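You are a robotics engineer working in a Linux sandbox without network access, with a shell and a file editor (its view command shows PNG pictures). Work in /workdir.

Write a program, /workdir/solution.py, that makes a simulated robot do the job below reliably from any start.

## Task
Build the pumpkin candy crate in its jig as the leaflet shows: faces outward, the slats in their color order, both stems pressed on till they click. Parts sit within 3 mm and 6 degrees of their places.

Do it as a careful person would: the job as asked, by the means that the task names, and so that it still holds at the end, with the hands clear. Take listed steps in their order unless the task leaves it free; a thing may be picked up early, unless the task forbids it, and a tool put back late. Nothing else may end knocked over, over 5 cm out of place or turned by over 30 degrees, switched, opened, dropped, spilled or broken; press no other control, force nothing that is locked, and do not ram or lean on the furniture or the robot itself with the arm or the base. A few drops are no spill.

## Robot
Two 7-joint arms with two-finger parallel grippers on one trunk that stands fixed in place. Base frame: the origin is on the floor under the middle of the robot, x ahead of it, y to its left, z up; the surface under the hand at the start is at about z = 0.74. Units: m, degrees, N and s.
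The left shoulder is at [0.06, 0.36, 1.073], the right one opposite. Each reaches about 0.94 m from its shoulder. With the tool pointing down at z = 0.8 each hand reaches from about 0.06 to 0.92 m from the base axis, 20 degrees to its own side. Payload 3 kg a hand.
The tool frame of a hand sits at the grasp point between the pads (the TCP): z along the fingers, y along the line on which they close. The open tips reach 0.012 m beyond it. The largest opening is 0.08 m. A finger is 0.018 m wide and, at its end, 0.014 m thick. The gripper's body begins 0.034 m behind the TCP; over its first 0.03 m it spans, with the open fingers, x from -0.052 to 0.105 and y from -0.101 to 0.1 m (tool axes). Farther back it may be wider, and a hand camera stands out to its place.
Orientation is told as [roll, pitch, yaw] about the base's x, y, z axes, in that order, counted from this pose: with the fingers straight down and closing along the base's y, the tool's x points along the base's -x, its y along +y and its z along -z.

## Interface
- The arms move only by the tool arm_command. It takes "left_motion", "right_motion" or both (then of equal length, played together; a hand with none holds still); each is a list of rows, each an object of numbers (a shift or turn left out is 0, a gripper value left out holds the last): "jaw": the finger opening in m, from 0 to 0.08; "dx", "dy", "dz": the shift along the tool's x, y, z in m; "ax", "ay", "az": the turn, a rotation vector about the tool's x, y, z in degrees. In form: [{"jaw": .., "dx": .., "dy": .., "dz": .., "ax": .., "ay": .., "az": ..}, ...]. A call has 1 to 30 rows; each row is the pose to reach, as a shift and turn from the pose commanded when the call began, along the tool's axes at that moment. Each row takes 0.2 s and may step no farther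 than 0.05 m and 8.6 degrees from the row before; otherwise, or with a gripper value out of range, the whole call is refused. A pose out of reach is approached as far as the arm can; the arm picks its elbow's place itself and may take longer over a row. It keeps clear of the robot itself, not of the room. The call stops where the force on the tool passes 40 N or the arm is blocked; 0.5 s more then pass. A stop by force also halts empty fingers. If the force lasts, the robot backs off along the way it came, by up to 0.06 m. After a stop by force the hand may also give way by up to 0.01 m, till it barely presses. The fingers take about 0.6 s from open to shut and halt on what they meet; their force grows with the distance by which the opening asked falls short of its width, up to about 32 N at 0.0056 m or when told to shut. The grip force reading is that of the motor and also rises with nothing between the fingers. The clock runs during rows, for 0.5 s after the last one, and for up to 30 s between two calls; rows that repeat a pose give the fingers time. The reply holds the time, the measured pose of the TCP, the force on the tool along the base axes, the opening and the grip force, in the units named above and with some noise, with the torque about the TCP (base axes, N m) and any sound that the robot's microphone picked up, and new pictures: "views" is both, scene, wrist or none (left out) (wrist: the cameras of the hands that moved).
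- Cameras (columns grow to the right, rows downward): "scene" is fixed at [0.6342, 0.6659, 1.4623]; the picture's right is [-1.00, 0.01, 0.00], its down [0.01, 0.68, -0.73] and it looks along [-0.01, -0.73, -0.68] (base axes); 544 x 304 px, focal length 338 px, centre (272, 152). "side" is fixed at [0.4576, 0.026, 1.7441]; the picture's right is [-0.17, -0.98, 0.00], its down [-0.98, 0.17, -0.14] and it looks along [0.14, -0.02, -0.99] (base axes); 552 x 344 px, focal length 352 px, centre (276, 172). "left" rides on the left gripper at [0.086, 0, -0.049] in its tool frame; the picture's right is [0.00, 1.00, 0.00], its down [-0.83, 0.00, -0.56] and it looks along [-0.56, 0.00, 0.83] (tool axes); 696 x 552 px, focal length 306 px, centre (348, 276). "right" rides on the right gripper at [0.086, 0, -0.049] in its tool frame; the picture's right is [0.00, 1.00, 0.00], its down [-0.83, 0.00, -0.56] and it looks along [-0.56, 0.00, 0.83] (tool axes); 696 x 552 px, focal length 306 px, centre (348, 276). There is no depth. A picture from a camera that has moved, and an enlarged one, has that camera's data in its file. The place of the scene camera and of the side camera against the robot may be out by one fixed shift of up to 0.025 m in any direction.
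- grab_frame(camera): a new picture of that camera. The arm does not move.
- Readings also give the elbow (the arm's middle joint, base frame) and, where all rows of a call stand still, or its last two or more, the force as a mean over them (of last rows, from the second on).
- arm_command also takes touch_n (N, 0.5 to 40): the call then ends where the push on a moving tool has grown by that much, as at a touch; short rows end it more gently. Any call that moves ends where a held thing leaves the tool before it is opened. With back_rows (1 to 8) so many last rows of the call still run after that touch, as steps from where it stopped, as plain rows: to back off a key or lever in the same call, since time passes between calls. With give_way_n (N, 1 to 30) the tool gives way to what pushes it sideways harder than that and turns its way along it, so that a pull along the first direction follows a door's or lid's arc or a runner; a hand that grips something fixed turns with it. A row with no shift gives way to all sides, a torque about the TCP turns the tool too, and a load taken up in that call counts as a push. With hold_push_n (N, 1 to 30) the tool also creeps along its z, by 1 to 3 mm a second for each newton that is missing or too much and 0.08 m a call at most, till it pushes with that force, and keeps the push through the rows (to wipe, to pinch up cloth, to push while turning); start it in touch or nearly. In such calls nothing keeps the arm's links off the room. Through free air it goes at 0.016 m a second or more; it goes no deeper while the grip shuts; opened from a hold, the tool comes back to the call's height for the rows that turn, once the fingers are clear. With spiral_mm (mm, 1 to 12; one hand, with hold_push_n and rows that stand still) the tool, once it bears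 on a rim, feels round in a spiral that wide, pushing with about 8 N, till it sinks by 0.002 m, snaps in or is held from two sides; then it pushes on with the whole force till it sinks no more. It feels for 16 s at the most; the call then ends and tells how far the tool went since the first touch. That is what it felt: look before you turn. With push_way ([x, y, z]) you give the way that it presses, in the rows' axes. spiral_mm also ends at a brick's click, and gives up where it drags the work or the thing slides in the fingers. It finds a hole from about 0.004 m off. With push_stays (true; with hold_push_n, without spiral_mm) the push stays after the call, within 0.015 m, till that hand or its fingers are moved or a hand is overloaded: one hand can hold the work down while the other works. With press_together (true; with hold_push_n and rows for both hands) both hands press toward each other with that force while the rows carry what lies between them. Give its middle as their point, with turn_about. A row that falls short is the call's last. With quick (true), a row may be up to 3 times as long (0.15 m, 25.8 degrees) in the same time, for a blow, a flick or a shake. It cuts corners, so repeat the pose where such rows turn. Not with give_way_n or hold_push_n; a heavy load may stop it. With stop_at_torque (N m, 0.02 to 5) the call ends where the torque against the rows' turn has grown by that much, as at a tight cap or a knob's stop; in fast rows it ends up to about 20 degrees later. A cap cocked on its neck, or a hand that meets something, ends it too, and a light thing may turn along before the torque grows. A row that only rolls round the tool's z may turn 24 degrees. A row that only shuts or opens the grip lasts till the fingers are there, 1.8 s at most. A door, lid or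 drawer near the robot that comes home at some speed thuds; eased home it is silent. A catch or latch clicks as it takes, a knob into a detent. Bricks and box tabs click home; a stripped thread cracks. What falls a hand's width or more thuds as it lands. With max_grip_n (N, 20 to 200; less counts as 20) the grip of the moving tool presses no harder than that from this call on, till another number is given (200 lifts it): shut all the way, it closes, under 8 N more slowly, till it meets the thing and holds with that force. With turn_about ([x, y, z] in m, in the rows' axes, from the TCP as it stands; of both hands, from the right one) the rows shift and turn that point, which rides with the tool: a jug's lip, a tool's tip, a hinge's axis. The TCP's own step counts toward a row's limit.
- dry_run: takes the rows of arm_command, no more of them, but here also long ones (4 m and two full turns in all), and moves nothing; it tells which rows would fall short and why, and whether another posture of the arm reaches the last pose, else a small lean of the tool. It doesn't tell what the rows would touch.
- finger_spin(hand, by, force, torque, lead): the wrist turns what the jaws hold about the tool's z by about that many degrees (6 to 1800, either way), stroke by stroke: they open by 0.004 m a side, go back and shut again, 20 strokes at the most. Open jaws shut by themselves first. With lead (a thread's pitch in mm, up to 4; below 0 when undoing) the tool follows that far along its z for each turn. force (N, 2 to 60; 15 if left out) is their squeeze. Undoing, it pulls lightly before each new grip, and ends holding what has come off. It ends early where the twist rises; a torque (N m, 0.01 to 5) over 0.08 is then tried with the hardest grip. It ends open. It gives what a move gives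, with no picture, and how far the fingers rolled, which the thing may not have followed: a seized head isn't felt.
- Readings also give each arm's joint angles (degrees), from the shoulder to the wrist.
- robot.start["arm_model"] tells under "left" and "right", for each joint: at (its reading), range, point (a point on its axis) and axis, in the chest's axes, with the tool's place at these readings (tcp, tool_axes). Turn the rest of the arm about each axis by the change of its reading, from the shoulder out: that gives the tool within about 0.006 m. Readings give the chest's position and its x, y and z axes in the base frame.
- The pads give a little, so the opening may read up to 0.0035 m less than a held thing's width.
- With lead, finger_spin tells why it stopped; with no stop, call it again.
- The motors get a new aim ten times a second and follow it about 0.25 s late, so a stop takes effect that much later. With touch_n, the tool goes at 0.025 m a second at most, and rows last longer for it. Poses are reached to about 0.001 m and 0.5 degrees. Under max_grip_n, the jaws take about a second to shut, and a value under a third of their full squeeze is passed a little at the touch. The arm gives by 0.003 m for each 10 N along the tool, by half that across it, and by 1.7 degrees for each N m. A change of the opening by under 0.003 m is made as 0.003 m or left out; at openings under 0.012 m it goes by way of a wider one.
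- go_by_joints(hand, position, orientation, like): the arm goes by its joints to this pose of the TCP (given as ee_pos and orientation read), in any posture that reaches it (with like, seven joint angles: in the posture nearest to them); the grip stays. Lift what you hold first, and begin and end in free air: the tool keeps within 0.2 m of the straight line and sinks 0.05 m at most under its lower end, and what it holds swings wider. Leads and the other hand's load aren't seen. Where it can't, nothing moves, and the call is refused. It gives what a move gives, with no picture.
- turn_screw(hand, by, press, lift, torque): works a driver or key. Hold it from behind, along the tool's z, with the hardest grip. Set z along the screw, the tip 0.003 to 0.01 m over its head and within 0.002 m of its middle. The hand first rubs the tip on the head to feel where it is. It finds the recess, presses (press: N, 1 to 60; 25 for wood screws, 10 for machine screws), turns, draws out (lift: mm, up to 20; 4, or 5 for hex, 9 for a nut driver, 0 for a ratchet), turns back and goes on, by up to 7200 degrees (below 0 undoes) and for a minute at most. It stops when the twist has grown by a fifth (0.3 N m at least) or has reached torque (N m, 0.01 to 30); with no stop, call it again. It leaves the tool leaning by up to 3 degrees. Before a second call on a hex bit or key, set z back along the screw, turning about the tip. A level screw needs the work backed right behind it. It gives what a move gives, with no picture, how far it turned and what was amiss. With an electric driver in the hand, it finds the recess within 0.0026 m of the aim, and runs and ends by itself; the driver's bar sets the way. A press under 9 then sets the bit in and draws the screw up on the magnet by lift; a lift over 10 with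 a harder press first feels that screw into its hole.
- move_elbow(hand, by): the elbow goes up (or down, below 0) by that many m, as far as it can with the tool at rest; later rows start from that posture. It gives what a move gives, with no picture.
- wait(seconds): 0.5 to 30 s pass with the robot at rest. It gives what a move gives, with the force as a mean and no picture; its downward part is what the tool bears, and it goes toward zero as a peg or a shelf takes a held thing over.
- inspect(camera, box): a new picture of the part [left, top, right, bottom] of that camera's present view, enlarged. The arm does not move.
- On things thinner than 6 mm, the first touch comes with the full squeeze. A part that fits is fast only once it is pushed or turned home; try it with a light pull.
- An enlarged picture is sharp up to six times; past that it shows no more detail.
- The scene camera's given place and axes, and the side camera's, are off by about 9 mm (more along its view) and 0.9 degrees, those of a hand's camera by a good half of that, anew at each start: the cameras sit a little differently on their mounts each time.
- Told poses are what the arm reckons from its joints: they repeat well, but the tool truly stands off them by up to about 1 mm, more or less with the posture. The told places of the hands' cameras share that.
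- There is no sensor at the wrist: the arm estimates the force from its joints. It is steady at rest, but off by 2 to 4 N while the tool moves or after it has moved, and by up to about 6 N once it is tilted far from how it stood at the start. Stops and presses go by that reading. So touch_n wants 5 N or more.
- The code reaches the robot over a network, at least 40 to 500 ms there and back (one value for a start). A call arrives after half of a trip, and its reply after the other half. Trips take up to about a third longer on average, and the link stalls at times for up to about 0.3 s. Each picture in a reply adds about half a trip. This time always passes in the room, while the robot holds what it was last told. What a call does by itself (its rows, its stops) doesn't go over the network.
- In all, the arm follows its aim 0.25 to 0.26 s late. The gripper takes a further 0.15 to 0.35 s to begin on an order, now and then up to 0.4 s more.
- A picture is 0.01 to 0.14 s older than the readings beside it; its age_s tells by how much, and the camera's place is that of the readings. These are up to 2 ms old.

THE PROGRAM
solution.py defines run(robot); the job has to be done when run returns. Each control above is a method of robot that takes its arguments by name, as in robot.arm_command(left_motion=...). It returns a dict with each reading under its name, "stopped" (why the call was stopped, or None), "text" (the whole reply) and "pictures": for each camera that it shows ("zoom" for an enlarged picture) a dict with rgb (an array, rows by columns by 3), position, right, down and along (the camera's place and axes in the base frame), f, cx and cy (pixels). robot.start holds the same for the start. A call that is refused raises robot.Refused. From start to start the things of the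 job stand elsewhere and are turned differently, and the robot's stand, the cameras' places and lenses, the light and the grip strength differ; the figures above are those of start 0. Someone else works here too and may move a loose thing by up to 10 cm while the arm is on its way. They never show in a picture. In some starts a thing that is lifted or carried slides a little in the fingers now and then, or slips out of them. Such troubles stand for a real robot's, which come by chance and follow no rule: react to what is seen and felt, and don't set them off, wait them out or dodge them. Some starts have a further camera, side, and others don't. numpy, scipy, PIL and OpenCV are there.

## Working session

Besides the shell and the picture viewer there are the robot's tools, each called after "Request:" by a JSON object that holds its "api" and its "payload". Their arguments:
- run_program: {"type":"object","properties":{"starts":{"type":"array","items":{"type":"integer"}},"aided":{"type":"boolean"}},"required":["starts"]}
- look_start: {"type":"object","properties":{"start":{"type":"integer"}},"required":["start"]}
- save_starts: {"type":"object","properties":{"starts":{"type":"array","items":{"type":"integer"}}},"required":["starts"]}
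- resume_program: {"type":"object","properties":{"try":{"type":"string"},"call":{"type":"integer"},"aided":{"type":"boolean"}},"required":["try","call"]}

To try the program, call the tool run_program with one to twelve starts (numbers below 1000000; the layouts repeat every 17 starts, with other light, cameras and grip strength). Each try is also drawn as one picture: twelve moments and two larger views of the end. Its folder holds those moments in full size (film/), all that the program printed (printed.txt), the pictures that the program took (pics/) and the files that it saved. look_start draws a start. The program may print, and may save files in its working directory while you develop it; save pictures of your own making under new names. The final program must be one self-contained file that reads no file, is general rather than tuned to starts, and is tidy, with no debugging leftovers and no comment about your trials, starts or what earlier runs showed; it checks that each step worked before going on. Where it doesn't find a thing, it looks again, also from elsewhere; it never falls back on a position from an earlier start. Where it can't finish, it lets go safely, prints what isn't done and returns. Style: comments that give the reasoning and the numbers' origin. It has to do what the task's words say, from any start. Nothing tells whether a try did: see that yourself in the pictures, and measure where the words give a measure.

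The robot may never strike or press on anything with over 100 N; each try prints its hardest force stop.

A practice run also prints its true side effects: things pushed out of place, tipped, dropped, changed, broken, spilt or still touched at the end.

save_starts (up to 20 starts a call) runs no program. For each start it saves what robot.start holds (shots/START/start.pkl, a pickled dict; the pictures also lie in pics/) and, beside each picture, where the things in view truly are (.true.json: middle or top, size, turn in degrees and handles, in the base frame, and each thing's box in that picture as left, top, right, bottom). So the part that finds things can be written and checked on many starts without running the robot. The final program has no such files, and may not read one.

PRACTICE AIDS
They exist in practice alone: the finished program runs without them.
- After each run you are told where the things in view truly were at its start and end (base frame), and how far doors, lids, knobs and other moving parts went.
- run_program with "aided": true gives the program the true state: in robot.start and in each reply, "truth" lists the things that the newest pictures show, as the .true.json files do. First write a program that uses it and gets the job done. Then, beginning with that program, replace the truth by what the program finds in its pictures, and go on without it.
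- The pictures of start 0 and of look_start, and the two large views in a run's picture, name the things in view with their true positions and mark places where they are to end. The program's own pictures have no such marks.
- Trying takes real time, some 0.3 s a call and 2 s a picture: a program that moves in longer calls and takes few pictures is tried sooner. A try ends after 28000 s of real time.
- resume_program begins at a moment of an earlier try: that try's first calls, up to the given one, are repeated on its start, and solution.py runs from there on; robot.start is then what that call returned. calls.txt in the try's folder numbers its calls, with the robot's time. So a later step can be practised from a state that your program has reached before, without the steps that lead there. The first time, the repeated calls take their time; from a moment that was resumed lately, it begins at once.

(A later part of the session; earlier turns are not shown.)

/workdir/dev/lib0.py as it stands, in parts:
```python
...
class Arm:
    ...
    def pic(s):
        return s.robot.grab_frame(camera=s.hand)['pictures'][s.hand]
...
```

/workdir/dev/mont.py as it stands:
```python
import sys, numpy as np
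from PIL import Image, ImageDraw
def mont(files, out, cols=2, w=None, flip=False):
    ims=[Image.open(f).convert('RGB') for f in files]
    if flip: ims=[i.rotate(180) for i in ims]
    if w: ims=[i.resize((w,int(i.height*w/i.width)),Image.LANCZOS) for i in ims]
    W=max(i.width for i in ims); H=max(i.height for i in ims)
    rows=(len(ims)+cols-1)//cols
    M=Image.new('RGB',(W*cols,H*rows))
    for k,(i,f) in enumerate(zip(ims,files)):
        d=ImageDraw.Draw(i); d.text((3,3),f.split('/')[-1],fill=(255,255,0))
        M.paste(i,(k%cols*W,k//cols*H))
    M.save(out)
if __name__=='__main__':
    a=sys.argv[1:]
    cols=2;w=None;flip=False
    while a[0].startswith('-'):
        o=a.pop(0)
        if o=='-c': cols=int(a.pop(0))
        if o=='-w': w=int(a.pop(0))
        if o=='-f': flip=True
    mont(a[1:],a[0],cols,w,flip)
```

Request:
{"api": "run_program", "payload": {"starts": [1], "aided": true}}

```text
start 1: the program ran to its end; ended at 96 s after 78 calls; force stops 1, the hardest at 67 N; side effects: cr divider1 is still touched; picture: runs/004_start1/film.png
truly, at the start (base frame, m): pumpkin end middle [0.766, -0.18, 0.815], turned 90.0 degrees; crate divider middle [0.606, -0.18, 0.794], turned -90.0 degrees; pumpkin end middle [0.766, -0.265, 0.815], turned -90.0 degrees; crate divider middle [0.606, -0.265, 0.794], turned -90.0 degrees; black crate slat middle [0.66, 0.245, 0.765], turned -90.0 degrees; black crate slat middle [0.786, 0.245, 0.765], turned -90.0 degrees; green crate slat middle [0.576, 0.245, 0.765], turned -90.0 degrees; green crate slat middle [0.702, 0.245, 0.765], turned -90.0 degrees; purple crate slat middle [0.618, 0.245, 0.765], turned -90.0 degrees; purple crate slat middle [0.744, 0.245, 0.765], turned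 -90.0 degrees; dowel handle middle [0.595, 0.01, 0.765], turned -90.0 degrees; pumpkin stem middle [0.596, 0.132, 0.772], turned -90.0 degrees; pumpkin stem middle [0.919, -0.128, 0.751], turned -172.0 degrees; crate assembly board middle [0.701, 0.01, 0.753], turned -90.0 degrees; crate floor middle [0.751, 0.01, 0.759], turned -90.0 degrees; pumpkin lid middle [0.786, -0.415, 0.777], turned -90.0 degrees
truly, at the end (base frame, m): pumpkin end middle [0.757, -0.18, 0.828], turned 90.0 degrees; crate divider middle [0.6, -0.1, 0.964], turned -20.0 degrees; pumpkin end middle [0.766, -0.265, 0.815], turned -90.0 degrees; crate divider middle [0.606, -0.265, 0.794], turned -90.0 degrees; black crate slat middle [0.66, 0.245, 0.765], turned -90.0 degrees; black crate slat middle [0.786, 0.245, 0.765], turned -90.0 degrees; green crate slat middle [0.576, 0.245, 0.765], turned -90.0 degrees; green crate slat middle [0.702, 0.245, 0.765], turned -90.0 degrees; purple crate slat middle [0.618, 0.245, 0.765], turned -90.0 degrees; purple crate slat middle [0.744, 0.245, 0.765], turned -90.0 degrees; dowel handle middle [0.595, 0.01, 0.765], turned -90.0 degrees; pumpkin stem middle [0.596, 0.132, 0.772], turned -90.0 degrees; pumpkin stem middle [0.919, -0.128, 0.751], turned -172.0 degrees; crate assembly board middle [0.701, 0.01, 0.753], turned -90.0 degrees; crate floor middle [0.751, 0.01, 0.759], turned -90.0 degrees; pumpkin lid middle [0.786, -0.415, 0.777], turned -90.0 degrees
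ht_gripper_force: 44.8
right_joint angles: [12.1, 45.6, 2.8, 81.1, -2.4, 53.5, 15.5]
right_elbow: [0.3359, -0.2969, 1.2349]
right joints allow a turn about the tool's z of: [120.0, -250.0]
chest position: [-0.0001, -0.0, 1.0728]
chest axes: [[1.0, 0.0, 0.0], [0.0, 1.0, 0.0], [0.0, 0.0, 1.0]]
right stopped: stopped in row 4 (right hand): the held thing left the tool; the commanded pose is now the measured one
held [ 0.6004 -0.0998  1.0002] [ 2.  -1.5 -0.6] 0.0
look [0.6, -0.1, 0.95] tcp [0.6  0.1  1.03] err [-0.0003 -0.0007 -0.0002] [-0.06  0.   -0.35]
look [0.6, -0.1, 1.05] tcp [0.6   0.107 1.112] err [-0.0013 -0.0004  0.0004] [ 0.19 -0.2  -0.25]
held [ 0.6    -0.0994  0.9999] [ 0.5 -1.2  0.4] 0.0
look [0.6, -0.1, 1.02] tcp [0.6   0.166 1.087] err [-0.0014 -0.0006  0.0001] [ 0.23 -0.1  -0.38]
SHORT 0.0008 4.6 {'stopped': None, 'clock': 67.8, 'right_ee_pos': [0.5997, -0.0993, 1.0001], 'right_orientation': [0.0, 0.1, -135.4], 'right_contact_force': [0.1, -0.5, -0.6], 'right_wrist_torque': [-0.18, 0.06, 0.0], 'right_gripper_width': 0.0, 'right_gripper_force': 32.0, 'right_joint angles': [91.0, 86.2, -104.0, 106.5, 82.3, 102.2, 118.6], 'right_elbow': [0.135, -0.0451, 1.1139], 'right hand out of reach, approached as far as the arm can': 'row 7 (row 7: joint 7 at its end (1 is at the shoulder); short by 0.0 m and 4.0 degrees)', "right joints allow a turn about the tool's z of": [0.0, -330.0]} clock: 67.8
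left_ee_pos: [0.5988, 0.1661, 1.0874]
left_orientation: [0.6, -50.8, -90.5]
left_contact_force: [0.3, -0.9, -0.3]
left_wrist_torque: [0.05, 0.08, -0.14]
left_gripper_width: 0.08
left_gripper_force: 0.0
left_joint angles: [-5.6, 2.2, 12.7, 121.0, 57.8, 64.4, -113.5]
left_elbow: [0.154, 0.
held [ 0.5997 -0.0993  1.0001] [ 0.1 -0.5 -0.6] 0.0
look [0.6, -0.1, 0.95] tcp [0.6  0.1  1.03] err [-0.0014 -0.0005  0.0001] [-0.02  0.   -0.21]
right stopped: stopped in row 4 (right hand): the force on the tool passed its limit at 67 N (the readings are from after the stop); the commanded pose is now the measured one
right stopped: stopped in row 2 (right hand): the force on the tool changed by as much as was asked; the commanded pose now lies on the row's line, as far along as the tool got
back [ 0.7666 -0.1803  0.9124] [ 0.2 -2.4 -0.2]
held [ 0.5996 -0.1011  1.0004] [ 0.  -1.9 -2.8] 0.006
look [0.6, -0.1, 0.97] tcp [0.6  0.1  1.05] err [-0.0017 -0.0003 -0.0007] [ 0.06  0.   -0.14]
look [0.6, -0.1, 0.97] tcp [0.6  0.1  1.05] err [-0.0018 -0.0005 -0.0006] [-0.02  0.   -0.21]
```

```bash
cd /workdir; grep -v "^look\|^left\|^chest" runs/004_start1/printed.txt | cut -c1-200 | head -20; cat runs/004_start1/calls.txt | sed -n 38,52p; ls runs/004_start1 runs/004_start1/film; ls runs/004_start1/pics/*.png | xargs -n1 basename | tr '\n' ' '
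```

```text
]
right_ee_pos: [0.7658, -0.1806, 0.8652]
right_orientation: [0.0, 0.1, 0.0]
right_contact_force: [-0.8, -1.5, 0.7]
right_mean force: [-0.1, -1.37, -0.49]
right_wrist_torque: [0.16, 0.1, 0.0]
right_gripper_width: 0.0198
right_gripper_force: 44.8
right_joint angles: [12.1, 45.6, 2.8, 81.1, -2.4, 53.5, 15.5]
right_elbow: [0.3359, -0.2969, 1.2349]
right joints allow a turn about the tool's z of: [120.0, -250.0]
right stopped: stopped in row 4 (right hand): the held thing left the tool; the commanded pose is now the measured one
held [ 0.6004 -0.0998  1.0002] [ 2.  -1.5 -0.6] 0.0
held [ 0.6    -0.0994  0.9999] [ 0.5 -1.2  0.4] 0.0
SHORT 0.0008 4.6 {'stopped': None, 'clock': 67.8, 'right_ee_pos': [0.5997, -0.0993, 1.0001], 'right_orientation': [0.0, 0.1, -135.4], 'right_contact_force': [0.1, -0.5, -0.6], 'right_wrist_torque': [-
held [ 0.5997 -0.0993  1.0001] [ 0.1 -0.5 -0.6] 0.0
right stopped: stopped in row 4 (right hand): the force on the tool passed its limit at 67 N (the readings are from after the stop); the commanded pose is now the measured one
right stopped: stopped in row 2 (right hand): the force on the tool changed by as much as was asked; the commanded pose now lies on the row's line, as far along as the tool got
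back [ 0.7666 -0.1803  0.9124] [ 0.2 -2.4 -0.2]
held [ 0.5996 -0.1011  1.0004] [ 0.  -1.9 -2.8] 0.006
38 38.6 s inspect
39 41.1 s arm_command
40 42.3 s arm_command
41 44.0 s arm_command
42 44.1 s grab_frame
43 45.7 s arm_command
44 47.1 s arm_command
45 48.8 s arm_command
46 52.0 s arm_command
47 52.2 s grab_frame
48 52.4 s inspect
49 53.8 s arm_command
50 53.9 s grab_frame
51 54.1 s inspect
52 57.7 s arm_command
runs/004_start1:
calls.txt
film
film.png
meas.pkl
pics
printed.txt
solution.py

runs/004_start1/film:
00_0s.png
01_7s.png
02_19s.png
03_24s.png
04_34s.png
05_41s.png
06_52s.png
07_58s.png
08_74s.png
09_81s.png
10_95s.png
11_96s.png
000_left.png 000_right.png 000_scene.png 000_side.png 003_left.png 004_zoom.png 007_left.png 008_zoom.png 010_left.png 011_zoom.png 014_left.png 015_zoom.png 017_left.png 018_zoom.png 021_left.png 022_zoom.png 024_left.png 025_zoom.png 028_left.png 029_zoom.png 031_left.png 032_zoom.png 036_right.png 037_zoom.png 039_right.png 041_zoom.png 043_right.png 044_zoom.png 049_right.png 055_left.png 057_zoom.png 059_left.png 060_zoom.png 064_left.png 065_zoom.png 070_left.png 071_zoom.png 087_left.png 088_zoom.png 092_left.png 093_zoom.png 
```

View /workdir/runs/004_start1/film.png

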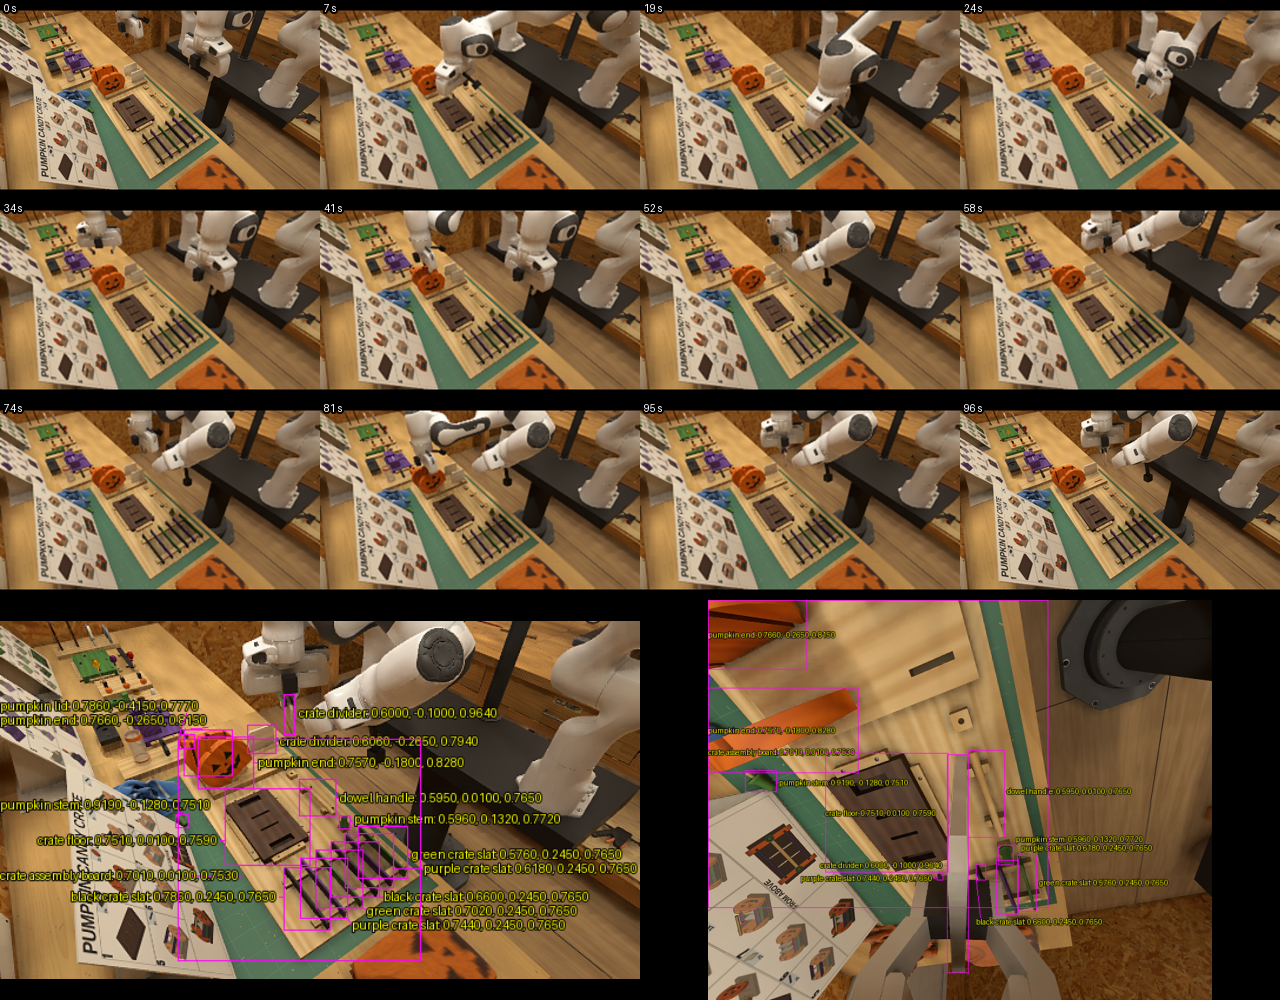

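```bash
cd /workdir; P=runs/004_start1/pics; python3 dev/mont.py -f /tmp/a.png $P/049_right.png $P/060_zoom.png $P/065_zoom.png $P/088_zoom.png
```

```text
(no output)
```

View /tmp/a.png

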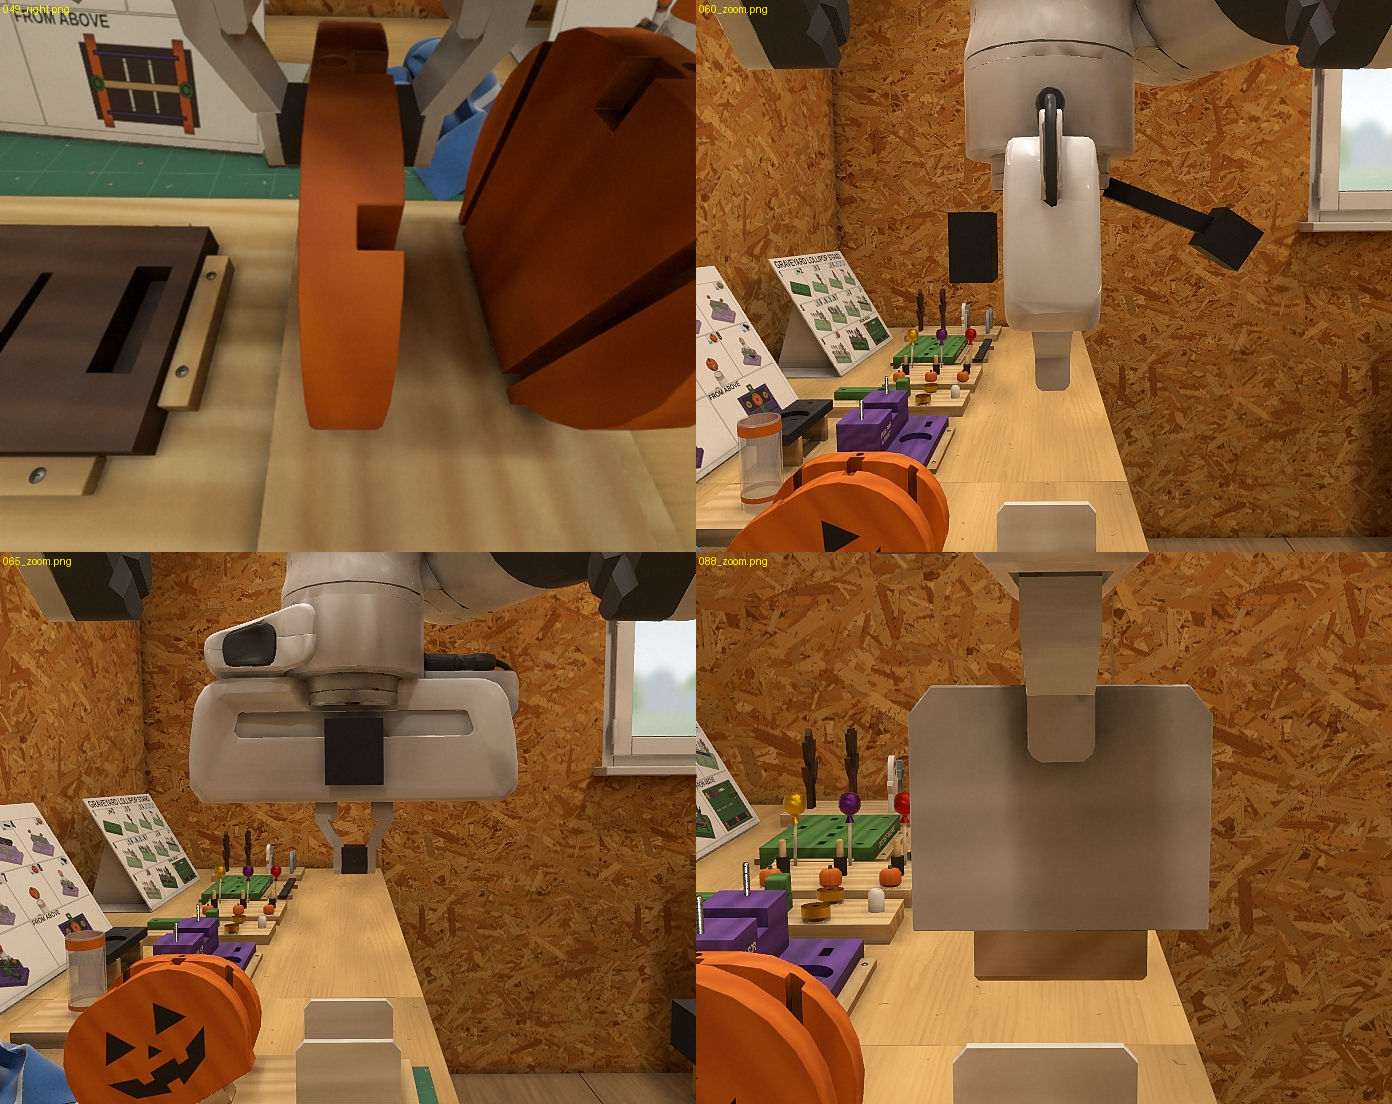

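```bash
cd /workdir
cat > dev/vis0.py <<'E'
import numpy as np, cv2
from scipy.spatial import ConvexHull
from scipy.spatial.transform import Rotation as Rot
from scipy.ndimage import gaussian_filter1d

def pose(p=(0,0,0), R=np.eye(3)):
    T=np.eye(4); T[:3,:3]=R; T[:3,3]=p; return T
def inv(T): return pose(-T[:3,:3].T@T[:3,3], T[:3,:3].T)
def put(T,X): return np.asarray(X)@T[:3,:3].T+T[:3,3]
def twist(v): return pose(v[:3], Rot.from_rotvec(v[3:]).as_matrix())
def told(pic):
    U,_,Vt=np.linalg.svd(np.column_stack([pic['right'],pic['down'],pic['along']]))
    return pose(pic['position'],U@Vt)
def project(T,pic,X):
    c=put(inv(T),X); return c[...,:2]/c[...,2:]*pic['f']+[pic['cx'],pic['cy']]
def onplane(T,pic,uv,axis,val):
    uv=np.asarray(uv,float)
    d=np.concatenate([(uv-[pic['cx'],pic['cy']])/pic['f'],np.ones(uv.shape[:-1]+(1,))],-1)@T[:3,:3].T
    return T[:3,3]+d*((val-T[axis,3])/d[...,axis])[...,None]
E
python3 - <<'E'
import sys; sys.path.insert(0,'dev')
from vis0 import *
import pickle
S=pickle.load(open('runs/004_start1/meas.pkl','rb'))
for s in S:
    T=inv(pose(s['p'],s['R']))@told(s['pic'])
    print(s['tag'],s['hand'],T[:3,3].round(4),Rot.from_matrix(T[:3,:3]).as_euler('xyz',degrees=True).round(2),s['pic']['f'],s['pic']['cx'],s['pic']['cy'],s['pic']['rgb'].shape)
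E
```

```text
floor0 left [ 0.0859 -0.0011 -0.048 ] [-3.425e+01 -7.000e-02  9.018e+01] 306.3 348.0 276.0 (552, 696, 3)
floor0_z left [ 0.0859 -0.0007 -0.0484] [-34.35  -0.13  90.16] 649.9 345.9 278.1 (552, 696, 3)
floor1 left [ 0.0857 -0.0006 -0.0489] [-3.420e+01 -3.000e-02  8.997e+01] 306.3 348.0 276.0 (552, 696, 3)
floor1_z left [ 0.0855 -0.0009 -0.0488] [-3.420e+01 -3.000e-02  8.991e+01] 650.2 349.1 280.2 (552, 696, 3)
floor2 left [ 0.0856 -0.0009 -0.0492] [-3.416e+01 -5.000e-02  9.023e+01] 306.3 348.0 276.0 (552, 696, 3)
floor2_z left [ 0.0856 -0.0007 -0.0492] [-3.410e+01 -6.000e-02  9.029e+01] 650.2 346.9 282.4 (552, 696, 3)
floor3 left [ 0.0856 -0.0009 -0.0485] [-34.21  -0.    90.2 ] 306.3 348.0 276.0 (552, 696, 3)
floor3_z left [ 0.0856 -0.0011 -0.049 ] [-3.421e+01 -7.000e-02  9.027e+01] 649.9 348.0 280.2 (552, 696, 3)
slats0 left [ 0.0851 -0.0009 -0.0486] [-3.43e+01 -1.00e-02  9.01e+01] 306.3 348.0 276.0 (552, 696, 3)
slats0_z left [ 0.0851 -0.0013 -0.0488] [-3.429e+01  3.000e-02  9.007e+01] 497.2 346.4 280.9 (552, 696, 3)
slats1 left [ 0.086  -0.0004 -0.0487] [-3.419e+01  4.000e-02  8.995e+01] 306.3 348.0 276.0 (552, 696, 3)
slats1_z left [ 0.0858 -0.0006 -0.0486] [-3.419e+01  5.000e-02  8.987e+01] 497.2 346.4 279.2 (552, 696, 3)
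dowel0 left [ 0.086  -0.0011 -0.0491] [-3.422e+01 -8.000e-02  9.032e+01] 306.3 348.0 276.0 (552, 696, 3)
dowel0_z left [ 0.0857 -0.0007 -0.0492] [-34.23  -0.13  90.36] 563.5 346.2 281.5 (552, 696, 3)
stem0 left [ 0.0851 -0.0003 -0.0489] [-34.2   -0.09  89.99] 306.3 348.0 276.0 (552, 696, 3)
stem0_z left [ 0.0854 -0.0006 -0.0488] [-3.417e+01 -5.000e-02  9.002e+01] 1690.6 342.5 287.0 (552, 696, 3)
dowel1 left [ 0.0855 -0.0008 -0.0489] [-3.425e+01 -3.000e-02  8.999e+01] 306.3 348.0 276.0 (552, 696, 3)
dowel1_z left [ 0.0855 -0.001  -0.0489] [-34.27   0.    89.93] 649.9 343.8 280.2 (552, 696, 3)
ends0 right [ 0.0864  0.0002 -0.0468] [-3.422e+01 -3.000e-02  9.001e+01] 306.3 348.0 276.0 (552, 696, 3)
ends0_z right [ 0.0866 -0.0001 -0.0472] [-34.32   0.    90.01] 650.2 349.1 273.9 (552, 696, 3)
ends1 right [ 0.0864 -0.0001 -0.0477] [-3.421e+01 -3.000e-02  9.020e+01] 306.3 348.0 276.0 (552, 696, 3)
ends1_z right [ 0.0864  0.0002 -0.0479] [-3.422e+01 -4.000e-02  9.028e+01] 649.9 345.9 273.9 (552, 696, 3)
ends2 right [ 0.0865  0.     -0.0476] [-3.426e+01 -3.000e-02  8.994e+01] 306.3 348.0 276.0 (552, 696, 3)
ends2_z right [ 0.0864 -0.0002 -0.0476] [-3.426e+01 -4.000e-02  8.985e+01] 649.9 345.9 276.0 (552, 696, 3)
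held_end right [ 0.0864  0.0001 -0.0478] [-3.423e+01 -2.000e-02  9.007e+01] 306.3 348.0 276.0 (552, 696, 3)
end_face left [ 0.0855 -0.0016 -0.0496] [-3.422e+01 -3.000e-02  9.013e+01] 306.3 348.0 276.0 (552, 696, 3)
end_face_z left [ 0.0858 -0.0016 -0.0496] [-34.21  -0.    90.06] 768.5 341.7 281.0 (552, 696, 3)
grip_a left [ 0.0856 -0.0007 -0.0489] [-3.425e+01 -1.000e-02  9.010e+01] 306.3 348.0 276.0 (552, 696, 3)
grip_a_z left [ 0.0858 -0.0005 -0.0489] [-3.426e+01 -2.000e-02  9.011e+01] 563.5 344.3 279.7 (552, 696, 3)
grip_b left [ 0.0856 -0.0006 -0.0492] [-3.419e+01 -6.000e-02  9.002e+01] 306.3 348.0 276.0 (552, 696, 3)
grip_b_z left [ 0.0854 -0.0005 -0.0493] [-3.415e+01 -9.000e-02  9.003e+01] 563.5 346.2 279.7 (552, 696, 3)
end_back left [ 0.0859 -0.0008 -0.0486] [-3.426e+01 -2.000e-02  9.007e+01] 306.3 348.0 276.0 (552, 696, 3)
end_back_z left [ 0.0859 -0.0008 -0.0487] [-3.426e+01 -1.000e-02  9.006e+01] 768.5 341.7 281.0 (552, 696, 3)
div_face left [ 0.0852 -0.0006 -0.0492] [-3.424e+01 -6.000e-02  9.012e+01] 306.3 348.0 276.0 (552, 696, 3)
div_face_z left [ 0.0852 -0.0005 -0.0492] [-3.426e+01 -6.000e-02  9.013e+01] 1056.7 339.4 282.9 (552, 696, 3)
div_edge left [ 0.0854 -0.0004 -0.0492] [-34.27  -0.    90.07] 306.3 348.0 276.0 (552, 696, 3)
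div_edge_z left [ 0.0854 -0.0004 -0.0492] [-34.28   0.    90.07] 1056.7 339.4 282.9 (552, 696, 3)
```

```bash
cd /workdir; cat >> dev/vis0.py <<'E'

class Shape:
    def __init__(self, *pieces):
        self.planes, rows = [], []
        for pts in pieces:
            pts = np.asarray(pts, float); hull = ConvexHull(pts)
            self.planes.append(np.unique(hull.equations.round(6), axis=0))
            for i, near in enumerate(hull.neighbors):
                for k, j in enumerate(near):
                    n1, n2 = hull.equations[i, :3], hull.equations[j, :3]
                    if i < j and n1 @ n2 < 0.9999:
                        a, b = pts[np.delete(hull.simplices[i], k)]
                        length = np.linalg.norm(b - a); n = int(np.ceil(length / 0.001))
                        for s in (np.arange(n) + 0.5) / n:
                            rows.append(np.r_[a + s * (b - a), (b - a) / n, n1, n2])
        rows = np.array(rows)
        X, n1, n2 = rows[:, :3], rows[:, 6:9], rows[:, 9:]
        e = 0.0003
        seam = (self.holds(X + e * (n1 - n2)) ^ self.holds(X + e * (n2 - n1))) & ~self.holds(X + e * (n1 + n2))
        sharp = (n1 * n2).sum(1) < 0.85
        rows = rows[~(seam & sharp)]
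        self.X, self.step, self.n1, self.n2 = np.split(rows, 4, axis=1)
        self.sharp = (self.n1 * self.n2).sum(1) < 0.85
        self.corners = np.vstack(pieces)
    def holds(self, X, pad=0.0):
        return np.any([(X @ P[:, :3].T + P[:, 3] < pad).all(1) for P in self.planes], axis=0)
    def hides(self, X, eye, pad=-0.0002):
        hit = np.zeros(len(X), bool)
        for P in self.planes:
            a = X @ P[:, :3].T + P[:, 3] - pad; b = P[:, :3] @ eye + P[:, 3] - pad
            with np.errstate(divide='ignore', invalid='ignore'):
                t = a / (a - b)
            enter = np.where(a > 0, np.where(b < 0, t, 2), 0).max(1)
            leave = np.where((a <= 0) & (b > 0), t, 1).min(1)
            hit |= enter < leave
        return hit

def box(x, y, z):
    span = [(-v / 2, v / 2) if np.isscalar(v) else v for v in (x, y, z)]
    return np.array([(a, b, c) for a in span[0] for b in span[1] for c in span[2]])
def slab(outline, y0, y1):
    return np.array([(x, y, z) for x, z in outline for y in (y0, y1)])
def lathe(*rings, n=24):
    a = np.arange(n) * 2 * np.pi / n
    return np.vstack([np.c_[r * np.cos(a), r * np.sin(a), np.full(n, z)] for r, z in rings])

class Body:
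    def __init__(self, T, shape=None, parent=None, name=''):
        self.T, self.shape, self.parent, self.name = T, shape, parent, name
    @property
    def world(self):
        return self.T if self.parent is None else self.parent.world @ self.T

class View:
    def __init__(self, pic, tool, mount):
        self.pic, self.tool, self.mount = pic, Body(tool), mount
        self.img = pic['rgb'].astype(np.float32)
        self.size = np.array(self.img.shape[1::-1])
    @property
    def world(self): return self.tool.T @ self.mount.T
    def pixels(self, X, frame=np.eye(4)):
        c = put(inv(self.world) @ frame, X)
        return c[..., :2] / np.maximum(c[..., 2:], 1e-3) * self.pic['f'] + [self.pic['cx'] - HALF, self.pic['cy'] - HALF]
    def colours(self, uv):
        uv = uv.astype(np.float32)
        return cv2.remap(self.img, uv[..., 0], uv[..., 1], cv2.INTER_LINEAR, borderMode=cv2.BORDER_REPLICATE)
HALF = 0.5

def outline(view, body, scene, gap=5):
    s, W = body.shape, body.world
    eye = view.world[:3, 3]
    to_eye = put(inv(W), eye) - s.X
    f1, f2 = (s.n1 * to_eye).sum(1) > 0, (s.n2 * to_eye).sum(1) > 0
    i = np.flatnonzero((f1 ^ f2) | (f1 & s.sharp))
    uv = view.pixels(s.X[i], W); d = view.pixels(s.X[i] + s.step[i], W) - uv
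    length = np.linalg.norm(d, axis=1) + 1e-9
    keep = (uv > 4).all(1) & (uv < view.size - 5).all(1)
    keep &= np.diff(np.floor(np.cumsum(length * keep) / gap), prepend=0) > 0
    for other in scene:
        k = np.flatnonzero(keep); back = inv(other.world)
        keep[k] = ~other.shape.hides(put(back @ W, s.X[i[k]]), put(back, eye), -0.0002 if other is body else 0.0005)
    normal = (d / length[:, None])[keep] @ [[0, 1], [-1, 0]]
    return s.X[i[keep]], uv[keep], normal, np.where((f1 ^ f2)[i[keep]], 1.0, 0.5)

def edge_strength(view, uv, normal, reach):
    s = np.arange(-2 * reach, 2 * reach + 1) / 2
    along = normal @ [[0, 1], [-1, 0]]
    line = uv[:, None] + s[:, None] * normal[:, None]
    colour = np.mean([view.colours(line + k * along[:, None]) for k in (-2, -1, 0, 1, 2)], axis=0)
    colour = np.log(colour + 25)
    g = np.linalg.norm(gaussian_filter1d(colour, 1.6, axis=1, order=1), axis=2) * 2
    return g

def fit(pairs, free, scene, reach=(12, 5, 3), search=True, rng=np.random.default_rng(0), verbose=False):
    frames = list(free)
    sigma = np.concatenate([np.r_[free[f][:3], np.radians(free[f][3:])] for f in frames])
    live = np.flatnonzero(sigma); start = [f.T for f in frames]
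    def place(q):
        v = np.zeros(len(sigma)); v[live] = q * sigma[live]
        for f, T, w in zip(frames, start, v.reshape(-1, 6)): f.T = T @ twist(w)
    q = np.zeros(len(live))
    for turn, R in enumerate(reach):
        seen = [(v, b) + outline(v, b, scene(v)) for v, b in pairs]
        seen = [s for s in seen if len(s[2]) > 3]
        if not seen: return 0, 0, None
        G = np.vstack([edge_strength(v, uv, n, R) for v, b, X, uv, n, w in seen])
        w0 = np.concatenate([s[5] for s in seen])
        J = []
        for k in range(len(q)):
            place(q + 1e-3 * np.eye(len(q))[k])
            J.append(np.concatenate([((v.pixels(X, b.world) - uv) * n).sum(1) for v, b, X, uv, n, w in seen]) / 1e-3)
        J = np.array(J).T
        s = np.arange(-2 * R, 2 * R + 1) / 2; row = np.arange(len(G))
        S = G / (G + 0.08)
        dq = np.zeros(len(q))
        if search and turn == 0:
            pick = rng.permutation(len(G))[:600]
            cov = np.eye(len(q)); dq = -q
            for blur in (4, 3, 3, 2, 2, 1.5, 1, 1):
                B = gaussian_filter1d(S[pick], blur, axis=1); B -= B.mean(1, keepdims=True); B[:, [0, -1]] = 0
                cand = rng.multivariate_normal(dq, cov, 2500, method='cholesky')
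                at = np.clip(np.rint((cand @ J[pick].T + R) * 2).astype(int), 0, 4 * R)
                score = B[np.arange(len(pick)), at] @ w0[pick] / w0[pick].sum() - 0.001 * ((q + cand) ** 2).sum(1)
                best = cand[np.argsort(-score)[:80]]
                dq = best.mean(0); cov = 0.3 * cov + 0.7 * np.atleast_2d(np.cov(best.T))
        peak = np.zeros(G.shape, bool); peak[:, 1:-1] = (G[:, 1:-1] > G[:, :-2]) & (G[:, 1:-1] >= G[:, 2:])
        for tol in ((2.5, 2, 1.5, 1.2) if turn == 0 else (1.5, 1.2, 1, 0.8, 0.8)):
            pred = J @ dq
            merit = peak * S * np.exp(-0.5 * ((s - pred[:, None]) / (1.5 * tol)) ** 2)
            k = np.clip(merit.argmax(1), 1, 4 * R - 1)
            a, b, c = G[row, k - 1], G[row, k], G[row, k + 1]
            off = s[k] + 0.25 * np.clip((a - c) / np.minimum(a - 2 * b + c, -1e-9), -1, 1)
            w = w0 * S[row, k] * peak[row, k] / (1 + ((off - pred) / tol) ** 2) ** 2
            H = J.T @ (J * w[:, None]) + np.eye(len(q))
            dq = np.linalg.solve(H, J.T @ (w * off) - q)
        q = q + dq; place(q)
        res = off - J @ dq
        good = (abs(res) < 1) & peak[row, k] & (G[row, k] > 0.025)
        if verbose: print('  turn', turn, len(G), 'good', (good @ w0 / w0.sum()).round(2), 'rms', res[good].std().round(2))
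    fit.last = (seen, res, good)
    return good @ w0 / w0.sum(), len(G), np.sqrt(np.diag(np.linalg.inv(H))) * sigma[live]

def draw(view, bodies, scene, scale=1):
    im = cv2.resize(view.pic['rgb'], None, fx=scale, fy=scale, interpolation=cv2.INTER_CUBIC)
    for b in bodies:
        X, uv, n, w = outline(view, b, scene, gap=4)
        for (u, v), k in zip(uv, w):
            cv2.circle(im, (int(((u + .5) * scale - .5) * 16), int(((v + .5) * scale - .5) * 16)), 10, (0, 255, 255) if k == 1 else (255, 0, 255), -1, cv2.LINE_AA, 4)
    return im
E
cat > dev/m1.py <<'E'
import sys; sys.path.insert(0,'dev')
from vis0 import *
import pickle,time
from PIL import Image
S={s['tag']:s for s in pickle.load(open('runs/004_start1/meas.pkl','rb'))}
M0=pose([0.086,0,-0.049],Rot.from_euler('xyz',[-34.23,0,90],degrees=True).as_matrix())
mount={h:Body(M0.copy()) for h in ('left','right')}
V={t:View(s['pic'],told(s['pic'])@inv(M0),mount[s['hand']]) for t,s in S.items()}
floor=Body(pose([0.751,0.01,0.769]),Shape(box(.124,.21,(-.009,0))))
board=Body(pose([0.701,0.01,0.749]),Shape(box(.32,.66,(-.009,0))))
slats=[Body(pose([0.576+0.042*i,0.245,0.778]),Shape(box(.006,.16,(-.026,0)))) for i in range(6)]
div=[Body(pose([0.606,y,0.837]),Shape(box(.085,.006,(-.07,0)))) for y in (-.18,-.265)]
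bodies=[floor,board]+slats+div
if __name__=='__main__':
  for h,tags in (('left',[t for t in V if t[:4] in('floo','slat','dowe')]),('right',[t for t in V if t[:4]=='ends'])):
    t0=time.time()
    pairs=[(V[t],b) for t in tags for b in bodies]
    print(fit([p for p in pairs if p[0].pic['f']<400],{mount[h]:[.004]*3+[.5]*3},lambda v:bodies,verbose=True))
    free={mount[h]:[.004]*3+[.5]*3}
    for t in tags: free[V[t].tool]=[.0005]*3+[.05]*3
    print(fit(pairs,free,lambda v:bodies,reach=(4,3),search=False,verbose=True)[:2],time.time()-t0)
    D=inv(M0)@mount[h].T; print(h,(D[:3,3]*1e3).round(2),Rot.from_matrix(D[:3,:3]).as_rotvec(degrees=True).round(3))
    for t in tags:
        D=inv(told(S[t]['pic'])@inv(M0))@V[t].tool.T; print(t,(D[:3,3]*1e3).round(2),Rot.from_matrix(D[:3,:3]).as_rotvec(degrees=True).round(3))
  pickle.dump(({h:m.T for h,m in mount.items()},{t:v.tool.T for t,v in V.items()}),open('/tmp/cal.pkl','wb'))
  ims=[draw(V[t],bodies,bodies) for t in ('floor0_z','floor1_z','slats1_z','dowel1_z')]
  Image.fromarray(np.vstack([np.hstack(ims[:2]),np.hstack(ims[2:])])).save('/tmp/a.png')
E
python3 dev/m1.py
```

```text
  turn 0 7977 good 0.72 rms 0.44
  turn 1 7975 good 0.75 rms 0.44
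  turn 2 7973 good 0.75 rms 0.45
(np.float64(0.7479220301581464), 7973, array([7.40195652e-05, 6.83320061e-05, 3.76994739e-05, 2.33493967e-04,
       2.22889992e-04, 1.26166578e-04]))
  turn 0 14759 good 0.76 rms 0.42
  turn 1 14748 good 0.78 rms 0.41
(np.float64(0.7820782833300218), 14748) 1.6346232891082764
left [ 4.36 -3.32 -2.03] [-0.184  0.175 -0.037]
floor0 [ 0.01 -0.31 -0.29] [ 0.008  0.007 -0.014]
floor0_z [ 0.28 -0.11  0.05] [-0.005 -0.08   0.016]
floor1 [-0.45 -0.06 -0.09] [ 0.025 -0.002  0.028]
floor1_z [-0.41 -0.22  0.53] [-0.04  -0.03  -0.022]
floor2 [-0.46  0.3   0.2 ] [0.043 0.044 0.04 ]
floor2_z [ 0.09 -0.15  0.37] [-0.036 -0.057 -0.015]
floor3 [ 0.    0.   -0.08] [-0.013 -0.039 -0.015]
floor3_z [-0.24  0.67  0.39] [ 0.063 -0.036  0.023]
slats0 [ 0.59  0.24 -0.02] [ 0.001  0.006 -0.002]
slats0_z [-0.52 -0.31 -0.47] [-0.049  0.118 -0.021]
slats1 [ 0.23  0.01 -0.31] [ 0.023 -0.011  0.007]
slats1_z [ 0.05 -0.04 -0.73] [-0.011  0.069 -0.006]
dowel0 [ 0.31 -0.16  0.15] [-0.026 -0.04  -0.019]
dowel0_z [0.25 0.02 0.06] [-0.016  0.01   0.017]
dowel1 [-0.03  0.07 -0.05] [0.035 0.066 0.009]
dowel1_z [0.29 0.04 0.28] [-0.002 -0.025 -0.028]
  turn 0 1806 good 0.72 rms 0.41
  turn 1 1816 good 0.72 rms 0.42
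  turn 2 1814 good 0.73 rms 0.42
(np.float64(0.726474278544542), 1814, array([0.00018371, 0.00012212, 0.00010146, 0.00053335, 0.00048098,
       0.00036975]))
  turn 0 2664 good 0.72 rms 0.41
  turn 1 2660 good 0.72 rms 0.39
(np.float64(0.7158756824863503), 2660) 0.41698288917541504
right [ 0.51 -1.56 -0.19] [-0.228 -0.669 -0.552]
ends0 [-0.13 -0.1   0.1 ] [0.049 0.027 0.045]
ends0_z [-0.11 -0.45  0.62] [0.018 0.002 0.008]
ends1 [ 0.76  0.4  -0.32] [-0.069 -0.028 -0.022]
ends1_z [ 0.54  0.51 -0.12] [-0.053 -0.015  0.033]
ends2 [-0.23 -0.06 -0.31] [ 0.026  0.038 -0.036]
ends2_z [-0.84 -0.3   0.04] [ 0.029 -0.024 -0.026]
```

View /tmp/a.png

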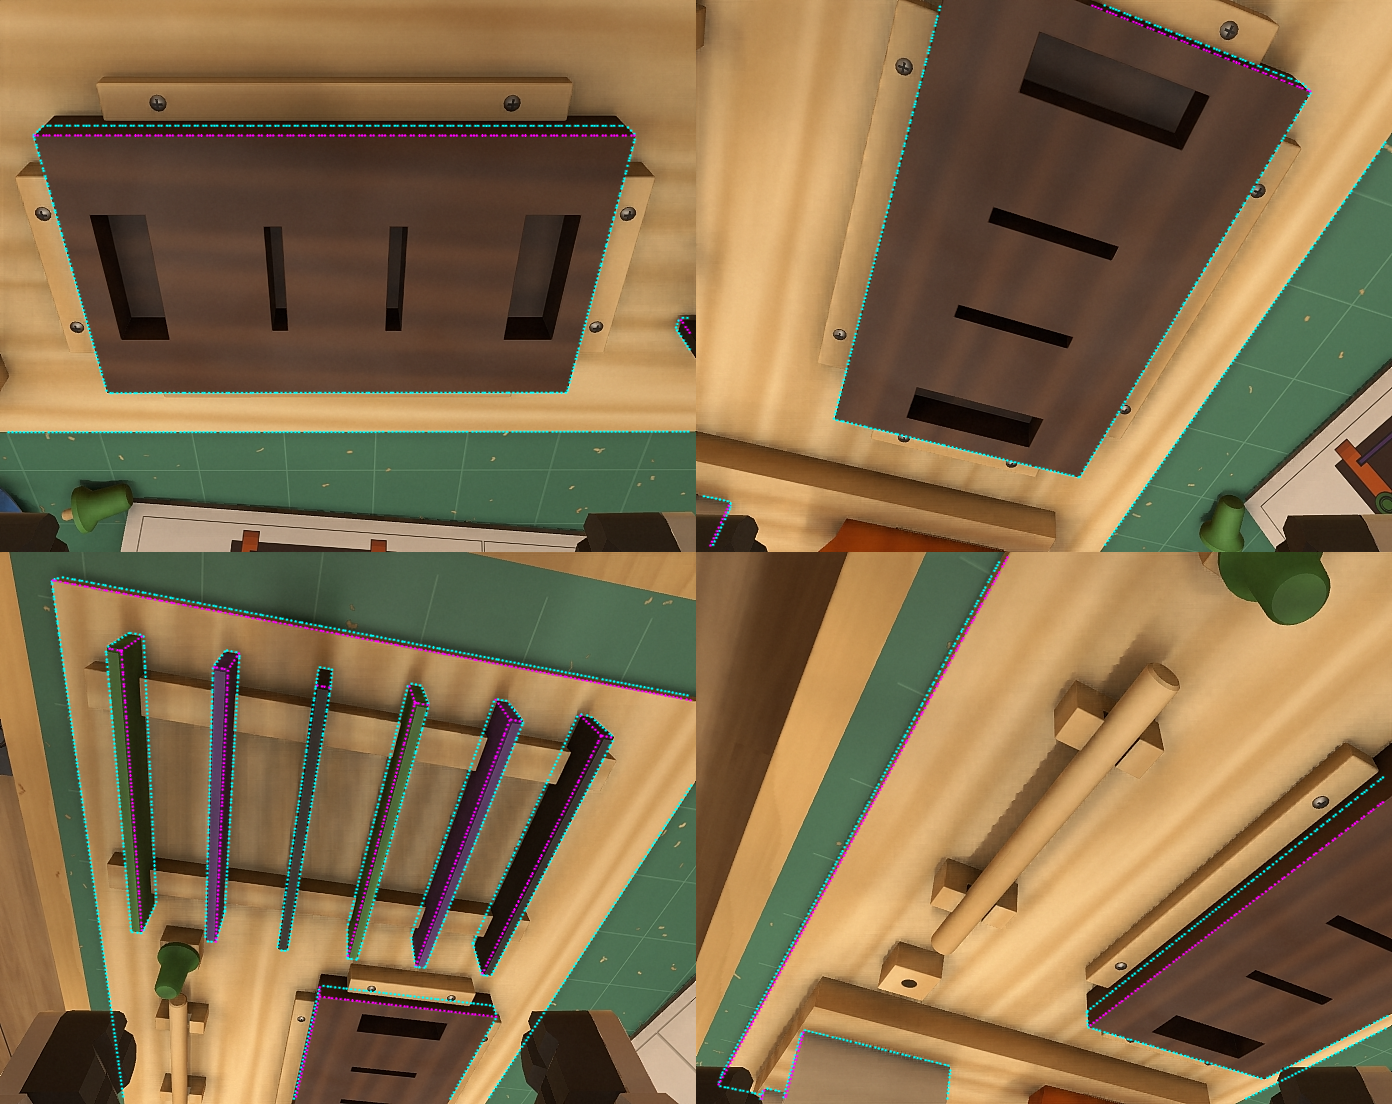

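```bash
cd /workdir; cat > dev/m2.py <<'E'
import sys; sys.path.insert(0,'dev')
from m1 import *
mt,tt=pickle.load(open('/tmp/cal.pkl','rb'))
for h in mt: mount[h].T=mt[h]
for t in tt: V[t].tool.T=tt[t]
def rect(view,origin,ex,ey,xr,yr,ppm=4,grid=10,gain=1.0):
    a=np.arange(xr[0]*ppm,xr[1]*ppm)/ppm; b=np.arange(yr[1]*ppm,yr[0]*ppm,-1)/ppm
    X=np.array(origin)+a[None,:,None]*1e-3*np.array(ex)+b[:,None,None]*1e-3*np.array(ey)
    im=np.clip(view.colours(view.pixels(X))*gain,0,255).astype(np.uint8).copy()
    for g in range(-400,400,grid):
        u=int((g-xr[0])*ppm); v=int((yr[1]-g)*ppm)
        if 0<=u<im.shape[1]:
            im[::4,u]=(0,255,255); cv2.putText(im,str(g),(u+2,10),0,.35,(255,255,0))
        if 0<=v<im.shape[0]:
            im[v,::4]=(0,255,255); cv2.putText(im,str(g),(1,v-2),0,.35,(255,255,0))
    return im
def prof(view,a,b,n=400):
    """edges along the segment a-b, in mm from a"""
    a=np.array(a,float);b=np.array(b,float);s=np.linspace(0,1,n)
    c=np.log(view.colours(view.pixels(a+s[None,:,None]*(b-a)))[0]+25)
    px=np.linalg.norm(view.pixels(a)-view.pixels(b))/n
    g=np.linalg.norm(gaussian_filter1d(c,0.9/px,axis=0,order=1),axis=1)/px
    k=[i for i in range(1,n-1) if g[i]>g[i-1] and g[i]>=g[i+1] and g[i]>0.04]
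    ax=np.argmax(abs(b-a))
    return [(round(float((a+s[i]*(b-a))[ax]*1e3),1),round(float(g[i]),2)) for i in k]
if __name__=='__main__':
  for t in ('floor0_z','floor1_z','floor3_z'):
    v=V[t]
    print(t,'y',[(round(a-10,1),g) for a,g in prof(v,[.751,-.105,.769],[.751,.125,.769],4000)])
    for y in (.092,.036): print('  x',[(round(a-751,1),g) for a,g in prof(v,[.68,y,.769],[.82,y,.769],2000)])
  a=rect(V['ends1_z'],[.766,-.19,.767],[1,0,0],[0,0,1],(-85,85),(-5,120),gain=1.5)
  b=rect(V['ends2_z'],[.766,-.255,.767],[1,0,0],[0,0,1],(-85,85),(-5,120),gain=1.5)
  c=rect(V['ends0_z'],[.766,-.2225,.879],[0,1,0],[1,0,0],(-60,60),(-20,20),ppm=11,gain=1.5,grid=5)
  c=np.pad(c,((0,0),(0,a.shape[1]*2-c.shape[1]),(0,0)))
  Image.fromarray(np.vstack([np.hstack([a,b]),c])).save('/tmp/a.png')
E
python3 dev/m2.py
```

```text
floor0_z y [(-105.2, 0.7), (-104.4, 0.14), (-92.5, 0.66), (-87.3, 0.07), (-85.8, 0.45), (-81.7, 0.06), (-71.5, 0.2), (-27.5, 0.76), (-25.0, 0.33), (-20.6, 0.38), (20.5, 0.37), (25.5, 0.26), (27.4, 0.57), (71.5, 0.13), (82.8, 0.04), (86.2, 0.48), (90.2, 0.04), (91.3, 0.05), (92.5, 0.63), (105.0, 0.5)]
  x [(-69.1, 0.6), (-65.8, 0.06), (-61.8, 0.29), (-30.5, 0.18), (17.1, 0.04), (18.2, 0.7), (19.4, 0.04), (27.0, 0.07), (29.2, 0.07), (30.6, 0.77), (60.6, 0.06), (61.9, 0.59), (63.2, 0.05)]
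  x [(-67.3, 0.72), (-66.0, 0.06), (-64.6, 0.04), (-63.6, 0.04), (-62.0, 0.28), (-25.3, 0.66), (-16.6, 0.04), (-9.9, 0.05), (16.1, 0.11), (17.8, 0.06), (18.9, 0.05), (21.2, 0.05), (22.9, 0.06), (24.3, 0.07), (25.6, 0.88), (61.0, 0.12), (62.1, 0.59), (63.2, 0.06), (64.7, 0.07)]
floor1_z y [(-112.3, 0.07), (-106.4, 0.05), (-105.2, 0.51), (-103.8, 0.08), (-92.6, 0.75), (-89.6, 0.05), (-88.4, 0.04), (-87.0, 0.07), (-76.8, 0.44), (-71.7, 0.37), (-27.6, 0.86), (-26.3, 0.05), (-25.3, 0.05), (-22.6, 0.07), (-20.9, 0.93), (20.3, 0.73), (22.5, 0.08), (27.2, 0.82), (71.3, 0.65), (74.5, 0.04), (76.3, 0.33), (78.4, 0.04), (79.7, 0.04), (81.9, 0.05), (92.3, 0.08), (104.6, 0.56), (106.5, 0.75), (108.0, 0.11)]
  x [(-63.8, 0.04), (-62.0, 0.42), (-61.3, 0.16), (-30.4, 0.3), (25.2, 0.53), (29.2, 0.06), (29.8, 0.04), (30.6, 0.66), (61.3, 0.08), (62.1, 0.53)]
  x [(-63.5, 0.05), (-62.0, 0.39), (-61.1, 0.1), (-25.2, 0.78), (-22.4, 0.05), (-21.2, 0.04), (-19.9, 0.06), (-18.8, 0.04), (-17.8, 0.07), (-3.4, 0.04), (-2.5, 0.06), (1.8, 0.07), (7.2, 0.04), (8.0, 0.04), (11.1, 0.04), (24.1, 0.05), (25.6, 0.74), (61.2, 0.11), (62.1, 0.58), (63.1, 0.06)]
floor3_z y [(-106.0, 0.83), (-104.6, 0.57), (-92.1, 0.26), (-78.2, 0.05), (-75.3, 0.37), (-73.4, 0.05), (-71.2, 0.67), (-26.8, 0.84), (-25.1, 0.05), (-23.0, 0.11), (-20.2, 0.61), (21.3, 0.72), (22.4, 0.06), (25.3, 0.04), (26.5, 0.05), (27.6, 0.65), (72.1, 0.12), (77.8, 0.44), (83.5, 0.05), (89.4, 0.05), (91.4, 0.05), (92.6, 0.63), (104.2, 0.17), (105.2, 0.75), (106.4, 0.06), (112.8, 0.11)]
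  x [(-66.9, 0.06), (-65.3, 0.08), (-63.4, 0.68), (-61.8, 0.31), (-30.4, 0.8), (-28.0, 0.06), (-25.9, 0.04), (-5.3, 0.07), (4.0, 0.05), (5.2, 0.04), (8.3, 0.06), (11.3, 0.04), (30.5, 0.72), (60.5, 0.05), (61.8, 0.65)]
  x [(-63.4, 0.66), (-61.9, 0.44), (-25.4, 0.73), (-18.6, 0.05), (-12.0, 0.04), (-9.5, 0.05), (9.0, 0.04), (23.7, 0.09), (24.5, 0.07), (25.5, 0.83), (61.1, 0.13), (62.1, 0.61), (68.0, 0.06)]
```

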